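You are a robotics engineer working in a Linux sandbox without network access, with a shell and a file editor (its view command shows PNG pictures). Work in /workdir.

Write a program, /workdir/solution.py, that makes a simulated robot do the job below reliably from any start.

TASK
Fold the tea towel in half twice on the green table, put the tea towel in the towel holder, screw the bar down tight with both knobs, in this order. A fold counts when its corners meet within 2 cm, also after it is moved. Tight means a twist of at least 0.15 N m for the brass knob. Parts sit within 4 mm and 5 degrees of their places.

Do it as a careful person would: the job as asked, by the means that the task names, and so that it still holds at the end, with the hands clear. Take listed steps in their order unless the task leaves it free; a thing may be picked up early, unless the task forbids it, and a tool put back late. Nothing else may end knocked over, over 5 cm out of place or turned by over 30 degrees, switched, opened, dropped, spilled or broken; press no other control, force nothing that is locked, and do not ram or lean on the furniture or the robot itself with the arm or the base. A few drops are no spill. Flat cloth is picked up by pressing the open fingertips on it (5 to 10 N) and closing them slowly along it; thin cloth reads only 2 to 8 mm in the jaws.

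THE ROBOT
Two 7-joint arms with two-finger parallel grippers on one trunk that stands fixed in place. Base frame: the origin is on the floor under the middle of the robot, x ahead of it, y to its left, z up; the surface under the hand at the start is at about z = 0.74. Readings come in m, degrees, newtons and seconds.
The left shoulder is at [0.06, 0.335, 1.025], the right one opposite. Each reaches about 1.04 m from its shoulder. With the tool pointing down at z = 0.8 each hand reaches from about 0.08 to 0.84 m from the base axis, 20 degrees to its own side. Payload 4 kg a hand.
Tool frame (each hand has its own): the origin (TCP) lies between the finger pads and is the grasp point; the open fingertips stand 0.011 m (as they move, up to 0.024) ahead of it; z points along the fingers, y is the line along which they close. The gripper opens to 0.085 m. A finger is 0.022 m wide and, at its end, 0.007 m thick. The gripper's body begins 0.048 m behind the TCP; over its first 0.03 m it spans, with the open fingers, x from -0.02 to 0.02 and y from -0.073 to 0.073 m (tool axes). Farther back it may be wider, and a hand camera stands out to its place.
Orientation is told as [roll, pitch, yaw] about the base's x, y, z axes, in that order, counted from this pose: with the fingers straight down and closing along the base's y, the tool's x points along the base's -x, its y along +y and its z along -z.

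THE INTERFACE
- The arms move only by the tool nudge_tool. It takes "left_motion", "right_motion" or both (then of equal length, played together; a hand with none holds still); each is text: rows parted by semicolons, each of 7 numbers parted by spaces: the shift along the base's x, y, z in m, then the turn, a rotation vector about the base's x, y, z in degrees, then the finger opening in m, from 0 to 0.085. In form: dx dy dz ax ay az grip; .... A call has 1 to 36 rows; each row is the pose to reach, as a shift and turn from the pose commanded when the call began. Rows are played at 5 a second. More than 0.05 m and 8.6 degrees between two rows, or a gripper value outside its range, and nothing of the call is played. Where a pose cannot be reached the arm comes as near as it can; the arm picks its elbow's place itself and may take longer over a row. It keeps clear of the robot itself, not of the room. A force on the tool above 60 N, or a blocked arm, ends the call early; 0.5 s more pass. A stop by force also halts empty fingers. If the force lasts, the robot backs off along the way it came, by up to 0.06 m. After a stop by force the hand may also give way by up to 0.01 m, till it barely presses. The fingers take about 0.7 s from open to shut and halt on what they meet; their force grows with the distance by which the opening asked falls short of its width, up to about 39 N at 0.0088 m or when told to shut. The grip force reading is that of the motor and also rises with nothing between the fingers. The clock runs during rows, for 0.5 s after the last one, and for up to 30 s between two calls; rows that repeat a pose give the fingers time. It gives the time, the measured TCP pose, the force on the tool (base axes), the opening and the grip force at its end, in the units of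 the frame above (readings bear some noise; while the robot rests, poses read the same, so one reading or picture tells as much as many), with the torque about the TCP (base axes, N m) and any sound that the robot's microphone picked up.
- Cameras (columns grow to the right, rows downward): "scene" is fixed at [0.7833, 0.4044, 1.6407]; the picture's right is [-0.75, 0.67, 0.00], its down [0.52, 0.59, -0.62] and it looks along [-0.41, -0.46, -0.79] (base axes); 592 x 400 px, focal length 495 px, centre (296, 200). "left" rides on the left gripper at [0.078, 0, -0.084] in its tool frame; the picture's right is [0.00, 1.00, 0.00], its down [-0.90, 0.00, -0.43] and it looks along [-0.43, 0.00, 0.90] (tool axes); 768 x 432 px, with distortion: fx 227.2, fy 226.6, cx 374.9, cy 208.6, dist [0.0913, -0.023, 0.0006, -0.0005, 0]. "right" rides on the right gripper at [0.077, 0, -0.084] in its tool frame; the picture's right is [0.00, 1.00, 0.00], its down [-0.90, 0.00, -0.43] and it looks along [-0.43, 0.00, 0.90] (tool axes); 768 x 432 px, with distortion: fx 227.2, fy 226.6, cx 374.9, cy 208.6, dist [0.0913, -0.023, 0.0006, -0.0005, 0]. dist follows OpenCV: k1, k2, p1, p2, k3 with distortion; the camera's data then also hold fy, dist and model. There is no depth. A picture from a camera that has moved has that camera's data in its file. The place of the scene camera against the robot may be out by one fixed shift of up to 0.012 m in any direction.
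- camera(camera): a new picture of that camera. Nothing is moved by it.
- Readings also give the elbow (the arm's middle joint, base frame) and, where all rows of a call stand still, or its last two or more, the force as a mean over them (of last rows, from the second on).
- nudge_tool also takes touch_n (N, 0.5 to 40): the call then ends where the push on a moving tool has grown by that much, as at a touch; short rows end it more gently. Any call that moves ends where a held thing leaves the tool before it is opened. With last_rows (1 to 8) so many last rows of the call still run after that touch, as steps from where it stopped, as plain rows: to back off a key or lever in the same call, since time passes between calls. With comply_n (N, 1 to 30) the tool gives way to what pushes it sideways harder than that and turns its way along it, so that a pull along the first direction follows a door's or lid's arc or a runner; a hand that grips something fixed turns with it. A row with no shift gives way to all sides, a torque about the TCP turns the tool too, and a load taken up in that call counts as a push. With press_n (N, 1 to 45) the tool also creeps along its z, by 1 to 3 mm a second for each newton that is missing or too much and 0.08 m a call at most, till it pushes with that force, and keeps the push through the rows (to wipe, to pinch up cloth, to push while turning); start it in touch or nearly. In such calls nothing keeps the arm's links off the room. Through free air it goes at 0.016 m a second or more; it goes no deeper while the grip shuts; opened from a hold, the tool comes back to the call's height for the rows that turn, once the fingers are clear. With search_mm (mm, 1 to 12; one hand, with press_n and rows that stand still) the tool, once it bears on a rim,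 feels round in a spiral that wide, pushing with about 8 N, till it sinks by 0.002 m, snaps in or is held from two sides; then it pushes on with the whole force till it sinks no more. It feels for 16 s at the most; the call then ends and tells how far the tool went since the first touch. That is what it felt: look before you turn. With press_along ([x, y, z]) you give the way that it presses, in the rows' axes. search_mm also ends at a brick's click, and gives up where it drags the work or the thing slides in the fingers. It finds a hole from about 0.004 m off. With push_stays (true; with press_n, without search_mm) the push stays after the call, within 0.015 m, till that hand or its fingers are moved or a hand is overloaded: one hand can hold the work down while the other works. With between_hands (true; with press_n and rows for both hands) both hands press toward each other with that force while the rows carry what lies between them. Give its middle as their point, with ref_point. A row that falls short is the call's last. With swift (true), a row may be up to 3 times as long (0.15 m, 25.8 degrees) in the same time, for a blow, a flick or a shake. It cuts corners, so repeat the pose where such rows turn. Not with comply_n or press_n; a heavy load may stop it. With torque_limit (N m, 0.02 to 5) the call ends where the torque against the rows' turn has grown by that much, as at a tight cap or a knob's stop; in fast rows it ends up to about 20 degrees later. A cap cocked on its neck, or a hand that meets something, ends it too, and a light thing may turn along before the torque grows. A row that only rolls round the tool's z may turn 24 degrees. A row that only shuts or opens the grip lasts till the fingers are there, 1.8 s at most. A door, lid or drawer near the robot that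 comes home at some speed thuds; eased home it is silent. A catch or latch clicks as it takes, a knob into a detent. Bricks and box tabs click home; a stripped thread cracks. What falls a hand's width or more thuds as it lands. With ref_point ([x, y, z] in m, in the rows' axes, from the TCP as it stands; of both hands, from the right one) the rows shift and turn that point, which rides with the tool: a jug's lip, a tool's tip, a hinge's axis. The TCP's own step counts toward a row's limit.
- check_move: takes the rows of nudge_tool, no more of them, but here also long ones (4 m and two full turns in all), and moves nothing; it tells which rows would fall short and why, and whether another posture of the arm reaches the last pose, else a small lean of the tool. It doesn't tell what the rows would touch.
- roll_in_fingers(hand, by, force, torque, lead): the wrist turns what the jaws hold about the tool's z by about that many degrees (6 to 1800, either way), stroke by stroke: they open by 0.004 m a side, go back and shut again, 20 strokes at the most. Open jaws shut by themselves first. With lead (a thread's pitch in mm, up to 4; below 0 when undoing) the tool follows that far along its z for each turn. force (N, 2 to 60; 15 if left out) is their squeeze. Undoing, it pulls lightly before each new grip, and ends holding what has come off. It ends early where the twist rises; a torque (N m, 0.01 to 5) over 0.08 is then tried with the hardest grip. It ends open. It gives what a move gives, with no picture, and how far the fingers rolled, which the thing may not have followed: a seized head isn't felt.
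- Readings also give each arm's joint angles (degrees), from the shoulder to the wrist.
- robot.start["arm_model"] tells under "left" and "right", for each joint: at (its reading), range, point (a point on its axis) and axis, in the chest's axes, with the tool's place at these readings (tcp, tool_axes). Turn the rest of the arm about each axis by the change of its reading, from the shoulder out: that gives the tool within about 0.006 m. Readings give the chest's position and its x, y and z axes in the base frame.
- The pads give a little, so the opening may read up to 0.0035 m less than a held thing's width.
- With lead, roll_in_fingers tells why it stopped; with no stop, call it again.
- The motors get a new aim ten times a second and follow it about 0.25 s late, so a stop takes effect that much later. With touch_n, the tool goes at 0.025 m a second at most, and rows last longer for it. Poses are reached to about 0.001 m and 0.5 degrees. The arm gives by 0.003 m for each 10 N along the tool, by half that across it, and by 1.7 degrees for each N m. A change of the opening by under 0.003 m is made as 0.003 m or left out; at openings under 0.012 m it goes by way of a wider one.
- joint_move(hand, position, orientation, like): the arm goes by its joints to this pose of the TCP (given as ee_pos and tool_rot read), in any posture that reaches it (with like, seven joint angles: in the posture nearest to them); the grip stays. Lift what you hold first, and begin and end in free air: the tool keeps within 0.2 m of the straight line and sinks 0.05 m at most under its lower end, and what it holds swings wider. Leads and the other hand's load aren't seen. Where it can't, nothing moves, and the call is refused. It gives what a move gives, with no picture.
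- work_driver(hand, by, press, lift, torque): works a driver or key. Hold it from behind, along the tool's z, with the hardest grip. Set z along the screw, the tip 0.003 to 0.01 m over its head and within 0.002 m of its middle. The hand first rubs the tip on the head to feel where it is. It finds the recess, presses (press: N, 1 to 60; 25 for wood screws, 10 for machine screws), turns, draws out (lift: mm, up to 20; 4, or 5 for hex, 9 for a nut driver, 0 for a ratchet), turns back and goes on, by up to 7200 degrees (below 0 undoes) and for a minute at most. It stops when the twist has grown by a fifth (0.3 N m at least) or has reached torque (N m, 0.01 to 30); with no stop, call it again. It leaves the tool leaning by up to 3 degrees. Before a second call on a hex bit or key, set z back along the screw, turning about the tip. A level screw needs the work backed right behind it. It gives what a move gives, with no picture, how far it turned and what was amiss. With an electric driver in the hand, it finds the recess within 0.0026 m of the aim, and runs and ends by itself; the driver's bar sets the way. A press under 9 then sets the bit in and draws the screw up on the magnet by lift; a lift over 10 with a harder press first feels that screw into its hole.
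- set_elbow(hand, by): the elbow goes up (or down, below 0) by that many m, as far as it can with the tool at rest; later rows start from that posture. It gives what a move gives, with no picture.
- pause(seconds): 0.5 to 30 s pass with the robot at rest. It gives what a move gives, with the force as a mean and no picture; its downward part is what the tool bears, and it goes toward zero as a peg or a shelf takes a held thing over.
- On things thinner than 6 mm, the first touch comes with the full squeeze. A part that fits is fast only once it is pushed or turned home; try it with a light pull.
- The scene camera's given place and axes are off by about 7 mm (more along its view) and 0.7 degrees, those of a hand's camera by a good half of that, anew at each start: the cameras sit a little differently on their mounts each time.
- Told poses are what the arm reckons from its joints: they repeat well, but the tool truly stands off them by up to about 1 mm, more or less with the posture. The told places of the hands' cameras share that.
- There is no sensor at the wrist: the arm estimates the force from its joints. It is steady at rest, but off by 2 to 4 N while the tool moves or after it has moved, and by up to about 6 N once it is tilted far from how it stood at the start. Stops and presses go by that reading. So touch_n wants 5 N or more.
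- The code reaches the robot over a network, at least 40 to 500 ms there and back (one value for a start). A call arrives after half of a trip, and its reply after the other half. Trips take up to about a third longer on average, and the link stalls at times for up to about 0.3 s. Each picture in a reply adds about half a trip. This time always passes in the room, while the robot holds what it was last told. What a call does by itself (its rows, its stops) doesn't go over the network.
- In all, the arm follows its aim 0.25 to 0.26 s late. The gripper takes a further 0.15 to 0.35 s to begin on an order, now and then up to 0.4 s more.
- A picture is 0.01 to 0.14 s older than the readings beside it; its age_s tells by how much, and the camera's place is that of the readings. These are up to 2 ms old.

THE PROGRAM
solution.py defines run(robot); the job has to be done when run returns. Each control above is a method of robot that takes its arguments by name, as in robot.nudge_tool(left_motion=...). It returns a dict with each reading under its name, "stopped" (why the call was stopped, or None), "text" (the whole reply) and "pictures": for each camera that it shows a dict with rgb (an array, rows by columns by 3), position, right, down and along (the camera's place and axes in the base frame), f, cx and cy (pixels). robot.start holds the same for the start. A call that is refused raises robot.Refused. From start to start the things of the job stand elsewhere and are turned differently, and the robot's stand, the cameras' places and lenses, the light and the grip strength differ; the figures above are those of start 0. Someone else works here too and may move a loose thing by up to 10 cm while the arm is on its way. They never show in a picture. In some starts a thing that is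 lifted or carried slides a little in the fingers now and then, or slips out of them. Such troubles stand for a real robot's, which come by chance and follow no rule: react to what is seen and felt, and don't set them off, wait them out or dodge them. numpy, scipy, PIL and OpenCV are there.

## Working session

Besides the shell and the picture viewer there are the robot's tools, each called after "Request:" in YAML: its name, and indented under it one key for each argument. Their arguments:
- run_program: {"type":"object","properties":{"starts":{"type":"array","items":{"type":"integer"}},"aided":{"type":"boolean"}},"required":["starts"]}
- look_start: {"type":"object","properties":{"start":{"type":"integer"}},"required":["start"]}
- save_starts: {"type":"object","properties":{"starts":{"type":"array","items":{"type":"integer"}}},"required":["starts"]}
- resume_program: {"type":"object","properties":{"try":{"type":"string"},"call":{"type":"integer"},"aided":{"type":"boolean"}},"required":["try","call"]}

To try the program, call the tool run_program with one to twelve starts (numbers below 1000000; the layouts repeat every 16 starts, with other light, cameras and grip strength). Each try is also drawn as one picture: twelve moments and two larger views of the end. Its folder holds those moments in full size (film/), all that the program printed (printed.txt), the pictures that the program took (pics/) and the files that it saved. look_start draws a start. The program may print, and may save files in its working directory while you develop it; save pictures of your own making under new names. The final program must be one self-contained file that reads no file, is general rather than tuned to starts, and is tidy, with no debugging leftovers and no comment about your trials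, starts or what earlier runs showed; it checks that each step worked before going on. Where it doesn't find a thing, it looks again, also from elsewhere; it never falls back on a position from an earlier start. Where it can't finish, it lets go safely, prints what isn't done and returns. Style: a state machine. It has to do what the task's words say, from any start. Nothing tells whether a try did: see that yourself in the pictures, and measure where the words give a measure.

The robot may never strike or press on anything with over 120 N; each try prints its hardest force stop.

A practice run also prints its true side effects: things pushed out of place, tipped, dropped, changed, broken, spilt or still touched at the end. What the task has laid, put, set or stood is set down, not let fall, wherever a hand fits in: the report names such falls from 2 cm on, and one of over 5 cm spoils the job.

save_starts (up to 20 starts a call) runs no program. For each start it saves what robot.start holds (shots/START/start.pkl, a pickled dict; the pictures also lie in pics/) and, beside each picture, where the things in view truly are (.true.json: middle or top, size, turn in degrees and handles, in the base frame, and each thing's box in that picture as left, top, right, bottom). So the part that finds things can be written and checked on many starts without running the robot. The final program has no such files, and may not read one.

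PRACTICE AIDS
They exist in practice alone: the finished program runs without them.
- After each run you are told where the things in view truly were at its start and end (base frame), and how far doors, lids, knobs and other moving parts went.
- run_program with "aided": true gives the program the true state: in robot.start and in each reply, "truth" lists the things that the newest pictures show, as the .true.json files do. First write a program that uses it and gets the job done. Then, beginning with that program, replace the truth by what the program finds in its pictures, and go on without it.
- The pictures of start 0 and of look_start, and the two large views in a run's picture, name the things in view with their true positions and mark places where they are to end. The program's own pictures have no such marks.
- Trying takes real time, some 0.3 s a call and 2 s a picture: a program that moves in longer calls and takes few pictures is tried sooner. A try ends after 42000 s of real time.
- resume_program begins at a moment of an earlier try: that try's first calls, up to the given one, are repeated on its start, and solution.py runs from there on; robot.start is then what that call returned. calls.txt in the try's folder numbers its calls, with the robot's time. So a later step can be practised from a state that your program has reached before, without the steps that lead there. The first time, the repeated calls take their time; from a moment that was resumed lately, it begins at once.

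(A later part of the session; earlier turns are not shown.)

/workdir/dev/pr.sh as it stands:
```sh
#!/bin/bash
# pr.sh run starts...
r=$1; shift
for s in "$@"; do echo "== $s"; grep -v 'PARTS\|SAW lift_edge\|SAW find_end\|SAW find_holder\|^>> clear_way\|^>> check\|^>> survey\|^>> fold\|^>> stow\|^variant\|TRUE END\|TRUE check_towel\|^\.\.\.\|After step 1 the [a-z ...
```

Request:
run_program:
  starts: [0,1,2,3,4,5,6,7,8,9,10,11]
  aided: true

```text
start 0: the program ran to its end; ended at 347 s after 170 calls; force stops 0; side effects: none; picture: runs/019_start0/film.png
truly, at the start (base frame, m): tea towel middle [0.585, 0.08, 0.741], its own corners [[0.802, -0.074, 0.741], [0.804, 0.237, 0.741], [0.366, 0.238, 0.741], [0.367, -0.077, 0.742]], 99% lying open; green table top [0.675, 0.29, 0.74], turned 90.0 degrees; towel holder top [0.515, -0.265, 0.748], turned -180.0 degrees; holder bar middle [0.5, -0.097, 0.748], turned -179.0 degrees; brass knob middle [0.718, -0.122, 0.749], turned 95.0 degrees; brass knob middle [0.749, -0.182, 0.749], turned 97.0 degrees; towel holder middle [0.515, -0.265, 0.772], turned -180.0 degrees
truly, at the end (base frame, m): tea towel middle [0.525, 0.088, 0.746], its own corners [[0.508, -0.013, 0.741], [0.633, 0.168, 0.741], [0.634, 0.169, 0.743], [0.637, 0.168, 0.743]], 28% lying open; green table top [0.675, 0.29, 0.74], turned 90.0 degrees; towel holder top [0.515, -0.265, 0.748], turned -180.0 degrees; holder bar middle [0.5, -0.097, 0.748], turned -179.0 degrees; brass knob middle [0.718, -0.122, 0.749], turned 95.0 degrees; brass knob middle [0.749, -0.182, 0.749], turned 97.0 degrees; towel holder middle [0.515, -0.265, 0.772], turned -180.0 degrees; yellow t-shirt middle [0.601, 0.53, 0.742],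 its own corners (two of the hem, then the upper outer ends) [[0.369, 0.364, 0.742], [0.369, 0.697, 0.742], [0.716, 0.783, 0.743], [0.716, 0.278, 0.743]], the middle of its top edge [0.804, 0.53, 0.742], 100% lying open

start 1: the program ran to its end; ended at 370 s after 174 calls; force stops 0; side effects: none; picture: runs/019_start1/film.png
truly, at the start (base frame, m): tea towel middle [0.585, 0.08, 0.741], its own corners [[0.802, -0.074, 0.741], [0.804, 0.237, 0.741], [0.366, 0.238, 0.741], [0.367, -0.077, 0.742]], 99% lying open; green table top [0.675, 0.29, 0.74], turned 90.0 degrees; towel holder top [0.515, -0.265, 0.748], turned -180.0 degrees; holder bar middle [0.517, -0.117, 0.748], turned 177.0 degrees; brass knob middle [0.743, -0.156, 0.749], turned 117.0 degrees; brass knob middle [0.714, -0.248, 0.749], turned 73.0 degrees; towel holder middle [0.515, -0.265, 0.772], turned -180.0 degrees
truly, at the end (base frame, m): tea towel middle [0.519, 0.013, 0.748], its own corners [[0.552, -0.19, 0.755], [0.635, 0.105, 0.741], [0.639, 0.103, 0.742], [0.632, 0.083, 0.762]], 40% lying open; green table top [0.675, 0.29, 0.74], turned 90.0 degrees; towel holder top [0.515, -0.265, 0.748], turned -180.0 degrees; holder bar middle [0.517, -0.117, 0.748], turned 177.0 degrees; brass knob middle [0.743, -0.156, 0.749], turned 117.0 degrees; brass knob middle [0.714, -0.248, 0.749], turned 73.0 degrees; towel holder middle [0.515, -0.265, 0.772], turned -180.0 degrees; yellow t-shirt middle [0.601, 0.53, 0.742], its own corners (two of the hem, then the upper outer ends) [[0.369, 0.364, 0.742], [0.369, 0.697, 0.742], [0.716, 0.783, 0.743], [0.716, 0.278, 0.743]], the middle of its top edge [0.804, 0.53, 0.742], 100% lying open

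start 2: the program ran to its end; ended at 153 s after 100 calls; force stops 0; side effects: none; picture: runs/019_start2/film.png
truly, at the start (base frame, m): tea towel middle [0.585, 0.08, 0.741], its own corners [[0.802, -0.074, 0.741], [0.804, 0.237, 0.741], [0.366, 0.238, 0.741], [0.367, -0.077, 0.742]], 99% lying open; green table top [0.675, 0.29, 0.74], turned 90.0 degrees; towel holder top [0.515, -0.265, 0.748], turned -180.0 degrees; holder bar middle [0.543, -0.095, 0.748], turned -180.0 degrees; brass knob middle [0.77, -0.172, 0.749], turned 67.0 degrees; brass knob middle [0.745, -0.125, 0.749], turned 75.0 degrees; towel holder middle [0.515, -0.265, 0.772], turned -180.0 degrees
truly, at the end (base frame, m): tea towel middle [0.585, 0.08, 0.741], its own corners [[0.802, -0.074, 0.741], [0.804, 0.237, 0.741], [0.366, 0.238, 0.741], [0.367, -0.077, 0.742]], 99% lying open; towel holder top [0.515, -0.265, 0.748], turned -180.0 degrees; holder bar middle [0.536, -0.094, 0.751], turned -180.0 degrees; brass knob middle [0.77, -0.172, 0.749], turned 67.0 degrees; brass knob middle [0.745, -0.125, 0.749], turned 75.0 degrees; towel holder middle [0.515, -0.265, 0.772], turned -180.0 degrees; yellow t-shirt middle [0.601, 0.53, 0.742], its own corners (two of the hem, then the upper outer ends) [[0.369, 0.364, 0.742], [0.369, 0.697, 0.742], [0.716, 0.783, 0.743], [0.716, 0.278, 0.743]], the middle of its top edge [0.804, 0.53, 0.742], 100% lying open

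start 3: the program ran to its end; ended at 280 s after 135 calls; force stops 0; side effects: none; picture: runs/019_start3/film.png
truly, at the start (base frame, m): tea towel middle [0.585, 0.08, 0.741], its own corners [[0.802, -0.074, 0.741], [0.804, 0.237, 0.741], [0.366, 0.238, 0.741], [0.367, -0.077, 0.742]], 99% lying open; green table top [0.675, 0.29, 0.74], turned 90.0 degrees; towel holder top [0.515, -0.265, 0.748], turned -180.0 degrees; holder bar middle [0.512, -0.113, 0.748], turned 174.0 degrees; brass knob middle [0.746, -0.096, 0.749], turned 69.0 degrees; brass knob middle [0.712, -0.143, 0.749], turned 83.0 degrees; towel holder middle [0.515, -0.265, 0.772], turned -180.0 degrees; yellow t-shirt middle [0.601, 0.53, 0.742], its own corners (two of the hem, then the upper outer ends) [[0.369, 0.364, 0.742], [0.369, 0.697, 0.742], [0.716, 0.783, 0.743], [0.716, 0.278, 0.743]], the middle of its top edge [0.804, 0.53, 0.742], 100% lying open
truly, at the end (base frame, m): tea towel middle [0.517, -0.27, 0.754], its own corners [[0.589, -0.211, 0.754], [0.612, -0.184, 0.749], [0.614, -0.181, 0.751], [0.615, -0.179, 0.755]], 27% lying open; green table top [0.675, 0.29, 0.74], turned 90.0 degrees; towel holder top [0.515, -0.265, 0.748], turned -180.0 degrees; holder bar middle [0.512, -0.113, 0.748], turned 174.0 degrees; brass knob middle [0.746, -0.096, 0.749], turned 69.0 degrees; brass knob middle [0.712, -0.143, 0.749], turned 83.0 degrees; towel holder middle [0.515, -0.265, 0.772], turned -180.0 degrees; yellow t-shirt middle [0.601, 0.53, 0.742], its own corners (two of the hem, then the upper outer ends) [[0.369, 0.364, 0.742], [0.369, 0.697, 0.742], [0.716, 0.783, 0.743], [0.716, 0.278, 0.743]], the middle of its top edge [0.804,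 0.53, 0.742], 100% lying open

start 4: the program ran to its end; ended at 330 s after 160 calls; force stops 0; side effects: none; picture: runs/019_start4/film.png
truly, at the start (base frame, m): tea towel middle [0.585, 0.08, 0.741], its own corners [[0.802, -0.074, 0.741], [0.804, 0.237, 0.741], [0.366, 0.238, 0.741], [0.367, -0.077, 0.742]], 99% lying open; green table top [0.675, 0.29, 0.74], turned 90.0 degrees; towel holder top [0.515, -0.265, 0.748], turned -180.0 degrees; holder bar middle [0.514, -0.119, 0.748], turned -178.0 degrees; brass knob middle [0.726, -0.111, 0.749], turned 80.0 degrees; brass knob middle [0.754, -0.249, 0.749], turned 66.0 degrees; towel holder middle [0.515, -0.265, 0.772], turned -180.0 degrees
truly, at the end (base frame, m): tea towel middle [0.528, -0.253, 0.754], its own corners [[0.519, -0.334, 0.767], [0.626, -0.179, 0.749], [0.635, -0.173, 0.751], [0.64, -0.194, 0.763]], 27% lying open; green table top [0.675, 0.29, 0.74], turned 90.0 degrees; towel holder top [0.515, -0.265, 0.748], turned -180.0 degrees; holder bar middle [0.514, -0.119, 0.748], turned -178.0 degrees; brass knob middle [0.726, -0.111, 0.749], turned 80.0 degrees; brass knob middle [0.754, -0.249, 0.749], turned 66.0 degrees; towel holder middle [0.515, -0.265, 0.772], turned -180.0 degrees; yellow t-shirt middle [0.601, 0.53, 0.742], its own corners (two of the hem, then the upper outer ends) [[0.369, 0.364, 0.742], [0.369, 0.697, 0.742], [0.716, 0.783, 0.743], [0.716, 0.278, 0.743]], the middle of its top edge [0.804, 0.53, 0.742], 100% lying open; filter leaflet middle [0.648, -0.15, 0.533], turned -90.0 degrees

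start 5: the program ran to its end; ended at 881 s after 219 calls; force stops 0; side effects: none; picture: runs/019_start5/film.png
truly, at the start (base frame, m): tea towel middle [0.585, 0.08, 0.741], its own corners [[0.802, -0.074, 0.741], [0.804, 0.237, 0.741], [0.366, 0.238, 0.741], [0.367, -0.077, 0.742]], 99% lying open; green table top [0.675, 0.29, 0.74], turned 90.0 degrees; towel holder top [0.515, -0.265, 0.748], turned -180.0 degrees; holder bar middle [0.515, -0.109, 0.748], turned -176.0 degrees; brass knob middle [0.759, -0.148, 0.749], turned 118.0 degrees; brass knob middle [0.72, -0.228, 0.749], turned 94.0 degrees; towel holder middle [0.515, -0.265, 0.772], turned -180.0 degrees
truly, at the end (base frame, m): tea towel middle [0.585, 0.08, 0.741], its own corners [[0.802, -0.074, 0.741], [0.804, 0.237, 0.741], [0.366, 0.238, 0.741], [0.367, -0.077, 0.742]], 99% lying open; green table top [0.675, 0.29, 0.74], turned 90.0 degrees; towel holder top [0.515, -0.266, 0.748], turned 180.0 degrees; holder bar middle [0.514, -0.265, 0.786], turned -180.0 degrees; brass knob middle [0.657, -0.266, 0.803], turned 21.0 degrees; brass knob middle [0.373, -0.265, 0.803], turned 14.0 degrees; towel holder middle [0.515, -0.266, 0.772], turned 180.0 degrees; yellow t-shirt middle [0.601, 0.53, 0.742], its own corners (two of the hem, then the upper outer ends) [[0.369, 0.364, 0.742], [0.369, 0.697, 0.742], [0.716, 0.783, 0.743], [0.716, 0.278, 0.743]], the middle of its top edge [0.804, 0.53, 0.742], 100% lying open

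start 6: the program ran to its end; ended at 339 s after 155 calls; force stops 0; side effects: none; picture: runs/019_start6/film.png
truly, at the start (base frame, m): tea towel middle [0.585, 0.08, 0.741], its own corners [[0.802, -0.075, 0.741], [0.804, 0.236, 0.741], [0.366, 0.237, 0.741], [0.367, -0.077, 0.742]], 99% lying open; green table top [0.675, 0.29, 0.74], turned 90.0 degrees; towel holder top [0.515, -0.265, 0.748], turned -180.0 degrees; holder bar middle [0.595, -0.1, 0.748], turned 180.0 degrees; brass knob middle [0.758, -0.15, 0.749], turned 63.0 degrees; brass knob middle [0.765, -0.226, 0.749], turned 62.0 degrees; towel holder middle [0.515, -0.265, 0.772], turned -180.0 degrees
truly, at the end (base frame, m): tea towel middle [0.516, -0.259, 0.752], its own corners [[0.609, -0.188, 0.766], [0.609, -0.179, 0.749], [0.61, -0.177, 0.751], [0.612, -0.19, 0.766]], 26% lying open; green table top [0.675, 0.29, 0.74], turned 90.0 degrees; towel holder top [0.515, -0.265, 0.748], turned -180.0 degrees; holder bar middle [0.595, -0.1, 0.748], turned 180.0 degrees; brass knob middle [0.758, -0.15, 0.749], turned 63.0 degrees; brass knob middle [0.765, -0.226, 0.749], turned 62.0 degrees; towel holder middle [0.515, -0.265, 0.772], turned -180.0 degrees; yellow t-shirt middle [0.601, 0.53, 0.742], its own corners (two of the hem, then the upper outer ends) [[0.37, 0.363, 0.742], [0.37, 0.696, 0.742], [0.716, 0.782, 0.743], [0.716, 0.278, 0.743]], the middle of its top edge [0.804, 0.53, 0.742], 100% lying open; filter leaflet middle [0.648, -0.15, 0.533], turned -90.0 degrees

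start 7: the program ran to its end; ended at 368 s after 182 calls; force stops 0; side effects: none; picture: runs/019_start7/film.png
truly, at the start (base frame, m): tea towel middle [0.585, 0.08, 0.741], its own corners [[0.802, -0.074, 0.741], [0.804, 0.237, 0.741], [0.366, 0.238, 0.741], [0.367, -0.077, 0.742]], 99% lying open; green table top [0.675, 0.29, 0.74], turned 90.0 degrees; towel holder top [0.515, -0.265, 0.748], turned -180.0 degrees; holder bar middle [0.5, -0.105, 0.748], turned -176.0 degrees; brass knob middle [0.695, -0.098, 0.749], turned 69.0 degrees; brass knob middle [0.712, -0.163, 0.749], turned 119.0 degrees; towel holder middle [0.515, -0.265, 0.772], turned -180.0 degrees
truly, at the end (base frame, m): tea towel middle [0.53, 0.094, 0.746], its own corners [[0.507, -0.001, 0.742], [0.637, 0.171, 0.741], [0.64, 0.171, 0.743], [0.642, 0.161, 0.762]], 27% lying open; green table top [0.675, 0.29, 0.74], turned 90.0 degrees; towel holder top [0.515, -0.265, 0.748], turned -180.0 degrees; holder bar middle [0.5, -0.105, 0.748], turned -176.0 degrees; brass knob middle [0.695, -0.098, 0.749], turned 69.0 degrees; brass knob middle [0.712, -0.163, 0.749], turned 119.0 degrees; towel holder middle [0.515, -0.265, 0.772], turned -180.0 degrees; yellow t-shirt middle [0.601, 0.53, 0.742], its own corners (two of the hem, then the upper outer ends) [[0.369, 0.364, 0.742], [0.369, 0.697, 0.742], [0.716, 0.783, 0.743], [0.716, 0.278, 0.743]], the middle of its top edge [0.804, 0.53, 0.742], 100% lying open

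start 8: the program ran to its end; ended at 240 s after 106 calls; force stops 0; side effects: none; picture: runs/019_start8/film.png
truly, at the start (base frame, m): tea towel middle [0.585, 0.08, 0.741], its own corners [[0.802, -0.074, 0.741], [0.804, 0.237, 0.741], [0.366, 0.238, 0.741], [0.367, -0.077, 0.742]], 99% lying open; green table top [0.675, 0.29, 0.74], turned 90.0 degrees; towel holder top [0.515, -0.265, 0.748], turned -180.0 degrees; holder bar middle [0.523, -0.123, 0.748], turned -177.0 degrees; brass knob middle [0.709, -0.113, 0.749], turned 72.0 degrees; brass knob middle [0.7, -0.247, 0.749], turned 90.0 degrees; towel holder middle [0.515, -0.265, 0.772], turned -180.0 degrees
truly, at the end (base frame, m): tea towel middle [0.585, 0.08, 0.741], its own corners [[0.802, -0.074, 0.741], [0.804, 0.237, 0.741], [0.366, 0.238, 0.741], [0.367, -0.077, 0.742]], 99% lying open; towel holder top [0.515, -0.265, 0.748], turned -180.0 degrees; holder bar middle [0.523, -0.127, 0.748], turned -176.0 degrees; brass knob middle [0.709, -0.113, 0.749], turned 72.0 degrees; brass knob middle [0.7, -0.247, 0.749], turned 90.0 degrees; towel holder middle [0.515, -0.265, 0.772], turned -180.0 degrees; yellow t-shirt middle [0.601, 0.53, 0.742], its own corners (two of the hem, then the upper outer ends) [[0.369, 0.364, 0.742], [0.369, 0.697, 0.742], [0.716, 0.783, 0.743], [0.716, 0.278, 0.743]], the middle of its top edge [0.804, 0.53, 0.742], 100% lying open

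start 9: the program ran to its end; ended at 282 s after 141 calls; force stops 0; side effects: none; picture: runs/019_start9/film.png
truly, at the start (base frame, m): tea towel middle [0.585, 0.08, 0.741], its own corners [[0.802, -0.074, 0.741], [0.804, 0.237, 0.741], [0.366, 0.238, 0.741], [0.367, -0.077, 0.742]], 99% lying open; green table top [0.675, 0.29, 0.74], turned 90.0 degrees; towel holder top [0.515, -0.265, 0.748], turned -180.0 degrees; holder bar middle [0.51, -0.115, 0.748], turned 176.0 degrees; brass knob middle [0.697, -0.125, 0.749], turned 91.0 degrees; brass knob middle [0.704, -0.26, 0.749], turned 120.0 degrees; towel holder middle [0.515, -0.265, 0.772], turned -180.0 degrees
truly, at the end (base frame, m): tea towel middle [0.519, 0.094, 0.746], its own corners [[0.506, -0.005, 0.741], [0.625, 0.179, 0.741], [0.623, 0.182, 0.742], [0.62, 0.167, 0.756]], 27% lying open; green table top [0.675, 0.29, 0.74], turned 90.0 degrees; towel holder top [0.515, -0.265, 0.748], turned -180.0 degrees; holder bar middle [0.51, -0.115, 0.748], turned 176.0 degrees; brass knob middle [0.697, -0.125, 0.749], turned 91.0 degrees; brass knob middle [0.704, -0.26, 0.749], turned 120.0 degrees; towel holder middle [0.515, -0.265, 0.772], turned -180.0 degrees; yellow t-shirt middle [0.601, 0.53, 0.742], its own corners (two of the hem, then the upper outer ends) [[0.369, 0.364, 0.742], [0.369, 0.697, 0.742], [0.716, 0.783, 0.743], [0.716, 0.278, 0.743]], the middle of its top edge [0.804, 0.53, 0.742], 100% lying open

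start 10: the program ran to its end; ended at 376 s after 215 calls; force stops 0; side effects: none; picture: runs/019_start10/film.png
truly, at the start (base frame, m): tea towel middle [0.585, 0.08, 0.741], its own corners [[0.802, -0.074, 0.741], [0.804, 0.237, 0.741], [0.366, 0.238, 0.741], [0.367, -0.077, 0.742]], 99% lying open; green table top [0.675, 0.29, 0.74], turned 90.0 degrees; towel holder top [0.515, -0.265, 0.748], turned -180.0 degrees; holder bar middle [0.52, -0.095, 0.748], turned 179.0 degrees; brass knob middle [0.736, -0.152, 0.749], turned 123.0 degrees; brass knob middle [0.731, -0.215, 0.749], turned 84.0 degrees; towel holder middle [0.515, -0.265, 0.772], turned -180.0 degrees
truly, at the end (base frame, m): tea towel middle [0.535, 0.107, 0.748], its own corners [[0.543, 0.001, 0.745], [0.636, 0.189, 0.741], [0.637, 0.19, 0.743], [0.607, 0.225, 0.755]], 29% lying open; green table top [0.675, 0.29, 0.74], turned 90.0 degrees; towel holder top [0.515, -0.265, 0.748], turned -180.0 degrees; holder bar middle [0.52, -0.095, 0.748], turned 179.0 degrees; brass knob middle [0.736, -0.152, 0.749], turned 123.0 degrees; brass knob middle [0.731, -0.215, 0.749], turned 84.0 degrees; towel holder middle [0.515, -0.265, 0.772], turned -180.0 degrees; yellow t-shirt middle [0.601, 0.53, 0.742], its own corners (two of the hem, then the upper outer ends) [[0.369, 0.364, 0.742], [0.369, 0.697, 0.742], [0.716, 0.783, 0.743], [0.716, 0.278, 0.743]], the middle of its top edge [0.804, 0.53, 0.742], 100% lying open

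start 11: the program ran to its end; ended at 608 s after 152 calls; force stops 0; side effects: none; picture: runs/019_start11/film.png
truly, at the start (base frame, m): tea towel middle [0.585, 0.08, 0.741], its own corners [[0.802, -0.075, 0.741], [0.804, 0.236, 0.741], [0.366, 0.237, 0.741], [0.367, -0.077, 0.742]], 99% lying open; green table top [0.675, 0.29, 0.74], turned 90.0 degrees; towel holder top [0.515, -0.265, 0.748], turned -180.0 degrees; holder bar middle [0.497, -0.12, 0.748], turned 176.0 degrees; brass knob middle [0.702, -0.129, 0.749], turned 77.0 degrees; brass knob middle [0.727, -0.228, 0.749], turned 67.0 degrees; towel holder middle [0.515, -0.265, 0.772], turned -180.0 degrees
truly, at the end (base frame, m): tea towel middle [0.585, 0.08, 0.741], its own corners [[0.802, -0.075, 0.741], [0.804, 0.236, 0.741], [0.366, 0.237, 0.741], [0.367, -0.077, 0.742]], 99% lying open; towel holder top [0.515, -0.265, 0.748], turned -180.0 degrees; holder bar middle [0.515, -0.264, 0.786], turned -180.0 degrees; brass knob middle [0.373, -0.265, 0.803], turned -23.0 degrees; brass knob middle [0.657, -0.265, 0.803], turned -21.0 degrees; towel holder middle [0.515, -0.265, 0.772], turned -180.0 degrees; yellow t-shirt middle [0.601, 0.53, 0.742], its own corners (two of the hem, then the upper outer ends) [[0.37, 0.363, 0.742], [0.37, 0.696, 0.742], [0.716, 0.782, 0.743], [0.716, 0.278, 0.743]], the middle of its top edge [0.804, 0.53, 0.742], 100% lying open
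```

```bash
cd /workdir; dev/pr.sh 019 0 1 3 4 6 7 9 10 | grep -v 'find_bar\|^ \[' | cut -c1-120
```

```text
== 0
   PINCH {'left': ([0.3675,0.2028],2.4),'right': ([0.3668,-0.0425],2.4)}
   TRUE fold_once c1 [0.629,0.264,0.741] rel [[1,1,2],[-6,-305,16],[-6,-314,0]] max 315 top 0.759
After step 1 the right corners are 11 mm apart.
   PINCH {'left': ([0.594,-0.05],2.4),'right': ([0.4314,-0.0501],8.0)}
   TRUE fold_twice c1 [0.633,0.168,0.741] rel [[1,1,2],[4,0,2],[-125,-181,0]] max 222 top 0.782
After step 2 the left corners are 10 mm apart.
   TRUE stow c1 [0.633,0.168,0.741] rel [[1,1,2],[4,0,2],[-125,-181,0]] max 222 top 0.782
stow: the towel has moved
After step 2 the left corners are 10 mm apart.
   TRUE stow c1 [0.633,0.168,0.741] rel [[1,1,2],[4,0,2],[-125,-181,0]] max 222 top 0.782
stow: the towel has moved
After step 2 the left corners are 10 mm apart.
   TRUE stow c1 [0.633,0.168,0.741] rel [[1,1,2],[4,0,2],[-125,-181,0]] max 222 top 0.782
stow: the towel has moved
Not done: put the towel in the holder; lay the bar on; tighten the first knob; tighten the second knob
END t=347 real=1837
== 1
   PINCH {'left': ([0.366,0.2],2.4),'right': ([0.3665,-0.0413],2.4)}
   TRUE fold_once c1 [0.626,0.263,0.741] rel [[0,2,2],[-3,-309,13],[-5,-313,0]] max 315 top 0.756
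   PINCH {'left': ([0.5915,-0.0524],2.8),'right': ([0.4272,-0.0501],8.0)}
   TRUE fold_twice c1 [0.633,0.172,0.741] rel [[5,-2,1],[5,-17,22],[-126,-188,0]] max 228 top 0.78
After step 2 the left corners are 41 mm apart.
   PINCH {'right': ([0.5268,0.0346],3.6)}
   TRUE stow c1 [0.635,0.105,0.741] rel [[4,-2,1],[-2,-22,21],[-95,-280,86]] max 308 top 0.827
stow: a corner of the towel is hidden
check_towel: the towel lies in disorder
check_towel: the towel lies in disorder
Not done: put the towel in the holder; lay the bar on; tighten the first knob; tighten the second knob
END t=370 real=2262
== 3
   PINCH {'left': ([0.367,0.2028],2.3),'right': ([0.3682,-0.0403],2.3)}
   TRUE fold_once c1 [0.625,0.267,0.741] rel [[1,2,2],[5,-307,10],[-1,-313,0]] max 315 top 0.754
   PINCH {'left': ([0.5989,-0.0462],8.3),'right': ([0.4342,-0.0501],7.3)}
   TRUE fold_twice c1 [0.637,0.171,0.741] rel [[1,2,2],[4,5,7],[-1,-2,8]] max 9 top 0.756
After step 2 the left corners are 11 mm apart.
   PINCH {'right': ([0.518,0.0142],4.0)}
   TRUE stow c1 [0.612,-0.184,0.749] rel [[2,3,2],[3,5,6],[-23,-27,5]] max 41 top 0.787
After step 3 the left corners are 10 mm apart.
   TRUE check_stowed c1 [0.612,-0.184,0.749] rel [[2,3,2],[3,5,6],[-23,-27,5]] max 41 top 0.787
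>> lay_bar call 135 t=280 real=1929
END t=280 real=1930
== 4
   PINCH {'left': ([0.368,0.2],2.4),'right': ([0.3667,-0.0412],2.4)}
   TRUE fold_once c1 [0.63,0.265,0.741] rel [[1,2,2],[-2,-308,10],[-7,-314,0]] max 316 top 0.753
   PINCH {'left': ([0.5982,-0.0499],2.0),'right': ([0.4325,-0.0484],7.7)}
   TRUE fold_twice c1 [0.628,0.179,0.741] rel [[0,4,2],[-2,-16,14],[-119,-165,0]] max 207 top 0.781
After step 2 the left corners are 19 mm apart.
   PINCH {'right': ([0.525,0.0319],5.3)}
   TRUE stow c1 [0.626,-0.179,0.749] rel [[0,4,2],[-3,-16,14],[-108,-161,8]] max 197 top 0.789
After step 3 the left corners are 13 mm apart.
   TRUE check_stowed c1 [0.626,-0.179,0.749] rel [[9,6,2],[14,-15,14],[-107,-155,18]] max 199 top 0.788
>> lay_bar call 160 t=330 real=2316
END t=330 real=2316
== 6
   PINCH {'left': ([0.3667,0.202],2.4),'right': ([0.3666,-0.0423],2.9)}
   TRUE fold_once c1 [0.629,0.266,0.741] rel [[-1,4,2],[-3,-307,11],[-9,-315,0]] max 319 top 0.754
After step 1 the right corners are 10 mm apart.
   PINCH {'left': ([0.5974,-0.048],3.6),'right': ([0.4296,-0.0476],8.4)}
   TRUE fold_twice c1 [0.633,0.169,0.741] rel [[-1,4,1],[-1,-13,18],[-5,-20,19]] max 30 top 0.76
After step 2 the left corners are 19 mm apart.
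   PINCH {'right': ([0.504,0.0278],6.0)}
   TRUE stow c1 [0.61,-0.179,0.749] rel [[0,2,2],[2,-14,17],[2,-17,16]] max 24 top 0.766
After step 3 the left corners are 8 mm apart.
   TRUE check_stowed c1 [0.609,-0.179,0.749] rel [[1,2,2],[3,-11,17],[0,-9,17]] max 20 top 0.766
>> lay_bar call 155 t=338 real=2378
END t=338 real=2378
== 7
   PINCH {'left': ([0.366,0.2],2.5),'right': ([0.3656,-0.0398],2.8)}
   TRUE fold_once c1 [0.627,0.266,0.741] rel [[-1,4,1],[-2,-306,12],[-5,-314,0]] max 318 top 0.755
   PINCH {'left': ([0.5927,-0.0493],4.3),'right': ([0.4294,-0.0472],7.7)}
   TRUE fold_twice c1 [0.637,0.171,0.741] rel [[3,0,2],[5,-10,21],[-130,-172,1]] max 217 top 0.779
After step 2 the left corners are 11 mm apart.
   TRUE stow c1 [0.637,0.171,0.741] rel [[3,0,2],[5,-10,21],[-130,-172,1]] max 217 top 0.779
stow: the towel has moved
After step 2 the left corners are 10 mm apart.
   TRUE stow c1 [0.637,0.171,0.741] rel [[3,0,2],[5,-10,21],[-130,-172,1]] max 217 top 0.779
stow: the towel has moved
After step 2 the left corners are 10 mm apart.
   TRUE stow c1 [0.637,0.171,0.741] rel [[3,0,2],[5,-10,21],[-130,-172,1]] max 217 top 0.779
stow: the towel has moved
Not done: put the towel in the holder; lay the bar on; tighten the first knob; tighten the second knob
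END t=368 real=1909
== 9
   PINCH {'left': ([0.365,0.202],2.3),'right': ([0.3682,-0.04],2.9)}
   TRUE fold_once c1 [0.626,0.268,0.741] rel [[-1,2,1],[6,-307,10],[0,-313,0]] max 315 top 0.753
   PINCH {'left': ([0.6008,-0.0461],2.3),'right': ([0.4368,-0.0493],7.3)}
   TRUE fold_twice c1 [0.625,0.179,0.741] rel [[-2,3,1],[-5,-12,15],[-119,-184,0]] max 221 top 0.781
After step 2 the left corners are 10 mm apart.
   TRUE stow c1 [0.625,0.179,0.741] rel [[-2,3,1],[-5,-12,15],[-119,-184,0]] max 221 top 0.781
stow: the towel has moved
After step 2 the left corners are 10 mm apart.
   TRUE stow c1 [0.625,0.179,0.741] rel [[-2,3,1],[-5,-12,15],[-119,-184,0]] max 221 top 0.781
stow: the towel has moved
After step 2 the left corners are 10 mm apart.
   TRUE stow c1 [0.625,0.179,0.741] rel [[-2,3,1],[-5,-12,15],[-119,-184,0]] max 221 top 0.781
stow: the towel has moved
Not done: put the towel in the holder; lay the bar on; tighten the first knob; tighten the second knob
END t=282 real=1571
== 10
   PINCH {'left': ([0.368,0.202],2.3),'right': ([0.3665,-0.0419],2.6)}
   TRUE fold_once c1 [0.636,0.265,0.741] rel [[-3,0,14],[7,-306,8],[4,-311,0]] max 311 top 0.757
   PINCH {'left': ([0.6145,-0.0472],2.3),'right': ([0.4464,-0.053],7.3)}
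   TRUE fold_twice c1 [0.636,0.189,0.741] rel [[1,1,2],[-29,36,14],[-93,-188,4]] max 233 top 0.779
After step 2 the left corners are 10 mm apart.
clear_way: the knob cannot be found
After step 2 the left corners are 10 mm apart.
clear_way: the knob cannot be found
After step 2 the left corners are 10 mm apart.
clear_way: the knob cannot be found
Not done: put the towel in the holder; lay the bar on; tighten the first knob; tighten the second knob
END t=376 real=1923
```

```bash
cd /workdir; dev/pr.sh 019 2 5 8 11 | cut -c1-150 | grep -v '^ \['
```

```text
== 2
>> lay_bar call 18 t=39 real=154
   SAW find_bar [[ 0.401  -0.0973  0.756 ]
   SAW take_bar [0.0001 0.0022 0.    ]
   NOTE 45 stopped in row 4 (right hand): the held thing left the tool; the commanded pose is now the measured one
lay_bar: stopped in row 4 (right hand): the held thing left the tool; the commanded pose is now the measured one
>> lay_bar call 46 t=84 real=316
lay_bar: the bar cannot be found
>> lay_bar call 73 t=119 real=437
lay_bar: the bar cannot be found
Not done: lay the bar on; tighten the first knob; tighten the second knob
END t=153 real=557
== 5
>> lay_bar call 18 t=46 real=169
   SAW find_bar [[ 0.3725 -0.122   0.756 ]
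   SAW take_bar [0.0002 0.0026 0.    ]
   SAW bar_in_hand {'slide': (-0.0014270627190787557),'drop': (-0.005446088659882942),'rise': (0.8266132586087788)}
   NOTE 57 the right tool went since the first touch: [-0.0014,0.0031,-0.0109]
   NOTE 57 stopped in row 7 (right hand): it sank and bears again,or is held from two sides; the commanded pose is now the measured one
lay_bar: the bar did not go over the studs
>> lay_bar call 65 t=139 real=520
   SAW find_bar [[ 0.3719 -0.1229  0.756 ]
   SAW take_bar [0.0003 0.0013 0.    ]
   SAW bar_in_hand {'slide': (-0.0),'drop': (-0.0041575866528937855),'rise': (0.0)}
   NOTE 103 the right tool went since the first touch: [0.0001,0.003,-0.0145]
   NOTE 103 stopped in row 7 (right hand): it sank and bears again,or is held from two sides; the commanded pose is now the measured one
>> set_knob call 106 t=217 real=779
   SAW bar_is_on True
   SAW find_loose_knobs (array([ 0.7192,-0.2294, 0.749 ]),[array([ 0.7589,-0.1483, 0.749 ])])
   NOTE 151 the right tool went since the first touch: [0.0015,0.0023,-0.0078]
   NOTE 151 stopped in row 7 (right hand): it sank and bears again,or is held from two sides; the commanded pose is now the measured one
>> tighten_knob call 151 t=301 real=1147
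   NOTE 152 fingers rolled: 850.0
   NOTE 152 strokes: 6
   NOTE 153 fingers rolled: 900.0
   NOTE 153 strokes: 6
   NOTE 154 fingers rolled: 460.0
   NOTE 154 strokes: 9
   NOTE 154 stopped: the twist at the wrist rose to the torque asked for
   SAW feel_top 0.8120004752002704
>> set_knob call 160 t=519 real=2349
   SAW bar_is_on True
   SAW find_loose_knobs (array([ 0.7589,-0.1485, 0.749 ]),[])
>> tighten_knob call 204 t=595 real=2598
   NOTE 205 fingers rolled: 810.0
   NOTE 205 strokes: 6
   NOTE 206 fingers rolled: 900.0
   NOTE 206 strokes: 6
   NOTE 207 fingers rolled: 481.0
   NOTE 207 strokes: 6
   NOTE 208 fingers rolled: 293.0
   NOTE 208 strokes: 10
   NOTE 208 stopped: the twist at the wrist rose to the torque asked for
   SAW feel_top 0.8121032897659156
The job is done.
END t=881 real=4099
== 8
>> lay_bar call 18 t=47 real=168
   SAW find_bar [[ 0.3823 -0.1297  0.756 ]
   NOTE 44 stopped in row 3 (right hand): the held thing left the tool; the commanded pose is now the measured one
lay_bar: stopped in row 3 (right hand): the held thing left the tool; the commanded pose is now the measured one
>> lay_bar call 50 t=120 real=400
   SAW find_bar [[ 0.382  -0.1363  0.756 ]
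lay_bar: the fingers met something on the way down
>> lay_bar call 74 t=169 real=573
   SAW find_bar [[ 0.3824 -0.1367  0.756 ]
lay_bar: the fingers met something on the way down
Not done: lay the bar on; tighten the first knob; tighten the second knob
END t=240 real=770
== 11
>> lay_bar call 18 t=41 real=141
   SAW find_bar [[ 0.3543 -0.11    0.756 ]
   SAW take_bar [ 0.0007 -0.0007  0.    ]
   SAW bar_in_hand {'slide': (0.0),'drop': (0.0),'rise': (-0.0)}
>> set_knob call 52 t=93 real=333
   SAW bar_is_on True
   SAW find_loose_knobs (array([ 0.7027,-0.1296, 0.749 ]),[array([ 0.7276,-0.2278, 0.749 ])])
   NOTE 91 the right tool went since the first touch: [0.0019,0.0002,-0.0051]
   NOTE 91 stopped in row 7 (right hand): it sank and bears again,or is held from two sides; the commanded pose is now the measured one
>> tighten_knob call 91 t=160 real=628
   NOTE 92 fingers rolled: 850.0
   NOTE 92 strokes: 6
   NOTE 93 fingers rolled: 900.0
   NOTE 93 strokes: 6
   NOTE 94 fingers rolled: 399.0
   NOTE 94 strokes: 5
   NOTE 94 stopped: the twist at the wrist rose to the torque asked for
   SAW feel_top 0.8115005848630705
>> set_knob call 100 t=348 real=1719
   SAW bar_is_on True
   SAW find_loose_knobs (array([ 0.7276,-0.2275, 0.749 ]),[])
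>> tighten_knob call 138 t=407 real=1941
   NOTE 139 fingers rolled: 810.0
   NOTE 139 strokes: 6
   NOTE 140 fingers rolled: 900.0
   NOTE 140 strokes: 6
   NOTE 141 fingers rolled: 478.0
   NOTE 141 strokes: 5
   NOTE 141 stopped: the twist at the wrist rose to the torque asked for
   SAW feel_top 0.8113053001426679
The job is done.
END t=607 real=3032
```

```bash
cd /workdir; ls -la --time-style=+%H:%M dev/e*.py | awk '{print $6,$7,$5}' | sort | tr '\n' ';'; echo; sed -n 1,200p dev/e13.py | cut -c1-220
```

```text
09:56 dev/e1.py 1122;10:00 dev/e2.py 1463;10:13 dev/e3.py 1545;10:19 dev/e4.py 2196;10:31 dev/e5.py 5875;10:53 dev/e6.py 5962;11:21 dev/e7.py 7729;11:45 dev/e8.py 8989;12:17 dev/e9.py 8707;12:56 dev/e10.py 3995;13:35 dev/e11.py 9621;14:23 dev/e12.py 10227;14:54 dev/e13.py 12152;
H = ('left','right')
ZT = 0.74
def run(robot):
    try: main(robot)
    except Exception:
        import traceback; print(traceback.format_exc())
    pickle.dump(LOOKS, open('looks.pkl','wb'))
    tail()
def tip(b, h): return b.pos(h)+0.024*b.rot(h)[:,2]
def tilt(u, deg): return turn(np.cross(UP, u), deg)
def quad(b): return np.array(b.things('tea towel')[0]['corners'])
def roll_home(b):
    paths = {}
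    for h, y in (('left',0.22),('right',-0.2)):
        q7 = b.last[h+'_joint angles'][6]
        s = np.sign(q7)*(1 if h == 'left' else -1)
        Q = b.rot(h)
        paths[h] = [(b.pos(h), Rz(s*a) @ Q, 0.085) for a in np.linspace(0,180,9)[1:]]
    b.play(paths)
def grip(b, pts, u, Q, g, lean=2, slow=1, press=8, zt=ZT, k=1):
    """pts: where the inner pad goes; u: inward"""
    Qp = {h: tilt(u, -lean) @ Q[h] for h in H}
    mid = {h: A(*(pts[h][:2]-u[:2]*g/2), zt) for h in H}
    b.go(**{h: (tcp(mid[h]+UP*0.05, Qp[h]), Qp[h], g) for h in H}); b.show('above')
    b.go(step=0.015, **{h: (tcp(mid[h]+UP*0.003, Qp[h], reach(g)), Qp[h], g) for h in H})
    b.play({h: b.line(h, n=6) for h in H}, press_n=press); b.show('pressed')
    n = int(round(g/0.004)); paths = {}
    for h in H:
        p0, Q0 = b.pos(h), b.rot(h)
        rows = [(p0 + k*u*(g-gg)/2 + UP*(reach(gg)-reach(g)-(g-gg)/2*np.sin(np.radians(lean))), Q0, gg) for gg in np.linspace(g, 0, n+1)[1:]]
        paths[h] = [r for r in rows for _ in range(slow)] + rows[-1:]*2
    b.play(paths); b.show('shut'); b.corners('shut')
def pose(p, u, th, Q, g=0):
    Qh = tilt(u, th) @ Q
    return (tcp(p, Qh), Qh, g)
def lay(b, end, u, Q, th, n=16, th0=0):
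    paths = {}
    for h in end:
        p0 = tip(b, h); d = end[h]-p0; al = d @ u
        paths[h] = [pose(p0 + (d-al*u)*t + u*al*(1-(1-t)**1.25), u, th0+(th-th0)*t, Q[h]) for t in np.linspace(0,1,n+1)[1:]]
    return b.play(paths)
def let_go(b, u, Q, th, g=0.024, sweep=0.04, rise=0.004, hs=H):
    paths = {}
    for h in hs:
        p0 = tip(b, h); s = np.sin(np.radians(th))
        rows = [pose(p0 + UP*gg/2*s, u, th, Q[h], gg) for gg in (0.012, 0.018, g, g)]
        rows += [pose(p0 + u*sweep*t + UP*(g/2*np.sin(np.radians(th*(1-t)))+rise*t), u, th*(1-t), Q[h], g) for t in np.linspace(0,1,7)[1:]]
        rows += [pose(p0 + u*sweep + UP*z, u, 0, Q[h], g) for z in (0.015,0.04,0.07,0.1)]
        paths[h] = rows
    return b.play(paths)

def grip2(b, pts, u, Q, g, t, press=10, slow=2, lmax=16, hs=H):
    """the inner pad stays on the cloth (t thick) at pts, the outer one scrapes the table"""
    lean = lambda gg: min(lmax, np.degrees(np.arcsin(min(1, t/(gg+0.007)))))
    def at(P, h, gg):
        Qh = tilt(u, -lean(gg)) @ Q[h]; out = -Qh[:,1]*np.sign(Qh[:,1] @ u)
        return P + out*gg/2 - Qh[:,2]*reach(gg), Qh
    P = {h: A(*pts[h][:2], ZT+t) for h in hs}
    b.go(**{h: (*at(P[h]+UP*0.05, h, g), g) for h in hs}); b.show('above')
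    b.go(step=0.015, **{h: (*at(P[h]+UP*0.003, h, g), g) for h in hs})
    b.play({h: b.line(h, n=7) for h in hs}, press_n=press); b.show('pressed')
    print('    torque', [b.last[h+'_wrist_torque'] for h in hs])
    G = list(np.linspace(g, 0, int(round(g/0.004))+1)); paths = {}
    for h in hs:
        p0, Q0 = b.pos(h), b.rot(h); pa, Qa = at(P[h], h, g)
        arm = np.interp(np.arange(1, (len(G)-1)*slow+4)/slow, np.arange(len(G)), G)
        cmd = [G[min(len(G)-1, (i+1)//slow+1)] for i in range(len(arm))]
        paths[h] = []
        for ga, gc in zip(arm, cmd):
            p, Qh = at(P[h], h, max(ga, 0.006))
            paths[h].append((p0+p-pa, Qh @ Qa.T @ Q0, gc))
    b.play(paths); b.show('shut'); b.corners('shut')
    return -lean(0.006)

LOOKS = []
def keep(b, tag, h, p):
    p = dict(p); p['png'] = cv2.imencode('.png', p.pop('rgb'))[1].tobytes()
    LOOKS.append(dict(tag=tag, hand=h, pic=p, truth=b.truth, pos={k: b.pos(k) for k in H}, rot={k: b.rot(k) for k in H}, gap={k: b.gap(k) for k in H}))
def look(b, tag, hs=H):
    for h in hs: keep(b, tag, h, b.cam(h))
def dab(b, h, pts, Q, zt, stroke=None, press=4):
    for p in pts:
        m = A(p[0], p[1], zt)
        b.go(**{h: (tcp(m+UP*0.035, Q), Q, 0)}); b.go(step=0.012, **{h: (tcp(m+UP*0.002, Q), Q, 0)})
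        if press: b.play({h: b.line(h, n=5)}, press_n=press)
        p0, Q0 = b.pos(h), b.rot(h); s = A(0,0,0) if stroke is None else stroke
        rows = [] if stroke is None else [(p0+s*f, Q0, 0) for f in np.linspace(0,1,9)[1:]]
        b.play({h: rows+[(p0+s+UP*z, Q0, 0) for z in (0.005,0.015,0.035)]}); b.corners('dab')

def let_go2(b, u, Q, th, mode, hs=H):
    paths = {}
    for h in hs:
        p0 = tip(b, h); t = np.radians(th[h]); s, c = np.sin(t), np.cos(t)
        side = UP*s - u*c; back = UP*c + u*s
        g = {'up': 0.034, 'axis': 0.028, 'level': 0.03}[mode]
        rows = [pose(p0 + side*(gg-0.006)/2, u, th[h], Q[h], gg) for gg in (0.014, 0.022, g, g, g)]
        p1 = p0 + side*(g-0.006)/2
        if mode == 'up': rows += [pose(p1 + UP*z, u, th[h], Q[h], g) for z in (0.006,0.012,0.02,0.03,0.045,0.06)]; p2 = p1+UP*0.06
        if mode == 'axis': rows += [pose(p1 + back*z, u, th[h], Q[h], g) for z in (0.006,0.012,0.02,0.03,0.045,0.06)]; p2 = p1+back*0.06
        if mode == 'level': rows += [pose(p1 + u*z + UP*z*0.25, u, th[h]*(1-(0 if h == 'left' else z/0.06)), Q[h], g) for z in (0.006,0.012,0.02,0.03,0.045,0.06)]; p2 = p1+u*0.06+UP*0.015
        t0 = 0 if (mode == 'level' and h == 'right') else th[h]
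        rows += [pose(p2 + (p0+UP*0.11-p2)*f, u, t0*(1-f), Q[h], g) for f in np.linspace(0,1,7)[1:]]
        paths[h] = rows
    return b.play(paths)
def trailing(b):
    q = quad(b); q = q[np.argsort(-q[:,1])[:2]]; q = q[np.argsort(q[:,0])]; d = q[1]-q[0]
    a = np.degrees(np.arctan2(d[1], d[0])); print('   TRAIL', round(a,1), q.mean(0).round(3)); return a, q.mean(0)

def grip3(b, pts, u, Q, g, t, press, lmax, hs, slow=2):
    lean = lambda gg: min(lmax, np.degrees(np.arcsin(min(1, t/(gg+0.007)))))
    def at(P, h, gg):
        Qh = tilt(u, -lean(gg)) @ Q[h]; out = -Qh[:,1]*np.sign(Qh[:,1] @ u)
        return P + out*gg/2 - Qh[:,2]*reach(gg), Qh
    P = {h: A(*pts[h][:2], ZT+t) for h in hs}
    b.go(**{h: (*at(P[h]+UP*0.03, h, g), g) for h in hs})
    b.go(step=0.015, **{h: (*at(P[h]+UP*0.002, h, g), g) for h in hs})
    b.play({h: b.line(h, n=7) for h in hs}, press_n=press)
    F0 = [b.force(h)[2] for h in hs]
    G = list(np.linspace(g, 0, int(round(g/0.004))+1)); paths = {}; back = {}
    for h in hs:
        p0, Q0 = b.pos(h), b.rot(h); pa, Qa = at(P[h], h, g)
        arm = np.interp(np.arange(1, (len(G)-1)*slow+4)/slow, np.arange(len(G)), G)
        cmd = [G[min(len(G)-1, (i+1)//slow+1)] for i in range(len(arm))]
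        paths[h] = []
        for ga, gc in zip(arm, cmd):
            p, Qh = at(P[h], h, max(ga, 0.006))
            paths[h].append((p0+p-pa, Qh @ Qa.T @ Q0, gc))
        back[h] = []
        for gg in np.linspace(0.014, g+0.006, 7):
            p, Qh = at(P[h], h, gg); back[h].append((p0+p-pa+UP*0.0005, Qh @ Qa.T @ Q0, gg))
        p, Qh, gg = back[h][-1]
        back[h] += [(p+UP*z, Qh, gg) for z in (0, 0.005, 0.015, 0.03)]
    b.play(paths)
    print('   PINCH', t, press, lmax, round(g,3), 'F0', F0, 'F1', [b.force(h)[2] for h in hs], 'gaps', [round(1000*b.gap(h),1) for h in hs])
    return -lean(0.006), back
def main(robot):
    b = Bot(robot); v = variant(robot)
    d, d2, lean, slow, ins = 0.039, 0.04, 2.5, 1, 0.036
    i1 = (0.018, 0.028)[v//6]; i2 = 0.028; fr = 0.32; pre = 8
    print('variant', v, i1)
    c = b.corners(); C = {'left': c[2], 'right': c[3]}; sg = {'left':1,'right':-1}
    roll_home(b)
    # fold 1
    u = A(1,0,0); Q = {h: rpy(0,0,180+90*sg[h]) for h in H}
    grip(b, {h: C[h]+A(d,-ins*sg[h],0) for h in H}, u, Q, d+0.008, lean, slow)
    p = {h: tip(b,h) for h in H}; sh = 0.03; xp = 0.342; th = 17
    o = b.play({h: [pose(A(p[h][0]+(xp-p[h][0])*t*t, p[h][1]+sh*min(1,1.5*t), ZT+0.2*t), u, 0, Q[h]) for t in np.linspace(0,1,13)[1:]] + [pose(A(xp+0.07*t, p[h][1]+sh, ZT+0.2), u, 0, Q[h]) for t in (0.25,0.5,0.75,1)] for
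    c = b.corners('top')
    if o['stopped']: return
    far = {'left': c[1], 'right': c[0]}
    lay(b, {h: A(far[h][0]-d+0.008, far[h][1]-ins*sg[h]+0.004, ZT+0.008) for h in H}, u, Q, th); b.corners('laid')
    let_go(b, u, Q, th); c = b.corners('FOLD1')
    q = quad(b); print(q.tolist())
    # fold 2
    Q = {h: rpy(0,0,180) for h in H}; u = A(0,1,0)
    def where():
        q = quad(b); c = b.corners('now'); xf = min(c[1][0], c[2][0]); near = q[np.argsort(q[:,0])[:2]]; nr = near[np.argmin(near[:,1])]
        return {'left': A(xf-i2, c[0][1], 0)+u*d2, 'right': A(nr[0]+i1, nr[1], 0)+u*d2}
    W = where()
    b.go(left=(A(W['left'][0],0.17,0.9), Q['left'], 0.085), right=(A(W['right'][0],W['right'][1]-0.04,0.87), Q['right'], 0.085))
    V = [(.0028,8,7),(.0038,8,7),(.0028,15,5),(.0038,15,5),(.002,10,3),(.005,10,9)]
    for k in range(9):
        t, pr, lm = V[(v+k) % 6] if k < 6 else V[3]
        _, back = grip3(b, where(), u, Q, d2+0.008, t, pr, lm, H); look(b, 'shut2_%d' % k, ('right',))
        if k >= 5 and min(b.gap(h) for h in H) > 0.0055: break
        if k < 8: b.play(back)
    p = {h: tip(b,h) for h in H}; L = 0.1565-d2; pull = 0.045
    o = b.play({h: [pose(p[h]-u*pull*t+UP*(L+0.012)*t, u, 0, Q[h]) for t in np.linspace(0,1,10)[1:]] + [pose(p[h]-u*pull+u*0.07*t+UP*(L+0.012), u, 0, Q[h]) for t in np.linspace(0,1,5)[1:]] for h in H})
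    look(b, 'top2'); c = b.corners('top2')
    if o['stopped']: return
    low = (c[1]+c[2])/2
    dx = low[0]-i2-p['left'][0]; T = {'left': 22, 'right': 22}
    lay(b, {h: A(p[h][0]+dx, low[1], ZT+0.011)-u*(d2-0.008) for h in H}, u, Q, 22, n=12); b.corners('laid2')
    let_go2(b, u, Q, T, 'up')
    look(b, 'fold2'); c = b.corners('FOLD2')
    q = quad(b); print(q.tolist())
    # transfer
    ui = A(0,1,0); u = -ui; h = 'right'; hs = (h,); Qr = Q[h]
    def crease():
        q = quad(b); b.corners('now'); e = q[np.argsort(q[:,1])[:2]]; e = e[np.argsort(e[:,0])]
        return e[0]+(e[1]-e[0])*fr, q[:,0].mean()
    E, xm = crease()
    b.go(left=(A(0.56,0.2,0.92), Q['left'], 0.085), right=(A(E[0],E[1]-0.02,0.87), Qr, 0.085)); look(b, 'pre3')
    b.go(left=(A(0.58,0.25,0.94), Q['left'], 0.085))
    V = [(.005,10,16,.035),(.004,15,8,.035),(.005,15,8,.045),(.0065,10,25,.035),(.0045,20,6,.04),(.004,10,16,.045)]
    for k in range(6):
        t, pr, lm, d3 = V[(v+k) % 6]; E, xm = crease()
        th3, back = grip3(b, {h: E+ui*d3}, ui, Q, d3+0.012, t, pr, lm, hs); th3 = -th3; look(b, 'shut3_%d' % k, hs)
        if k >= 3 and 0.0045 < b.gap(h) < 0.0105: break
        if k < 5: b.play(back)
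    P = tip(b,h); dx = 0.515-xm
    o = b.play({h: [pose(P+u*0.05*t+A(dx*t,0,0.055*t), u, th3+(30-th3)*t, Qr) for t in np.linspace(0,1,9)[1:]]})
    c = b.corners('top3')
    if o['stopped']: return
    X = P[0]+dx; yaw = -pre
    def at(y, z, th): return pose(A(X, y, z), Rz(yaw) @ u, th, Rz(yaw) @ Qr)
    b.go(step=0.015, right=at(-0.16, 0.80, 30)); b.go(left=(A(0.55,0.10,0.95), Q['left'], 0.085)); look(b, 'over', ('left',)); c = b.corners('over')
    a, m = trailing(b); yaw = np.clip(yaw-a, -20, 10); X += np.clip(0.515-m[0]-0.002*a, -0.02, 0.02)
    ye = max(-0.33, -0.16 + (-0.19-m[1]))
    b.go(step=0.012, right=at(-0.23, 0.795, 30)); b.go(step=0.01, right=at(ye+0.03, 0.775, 25)); look(b, 'nearly', ('left',)); c = b.corners('nearly')
```

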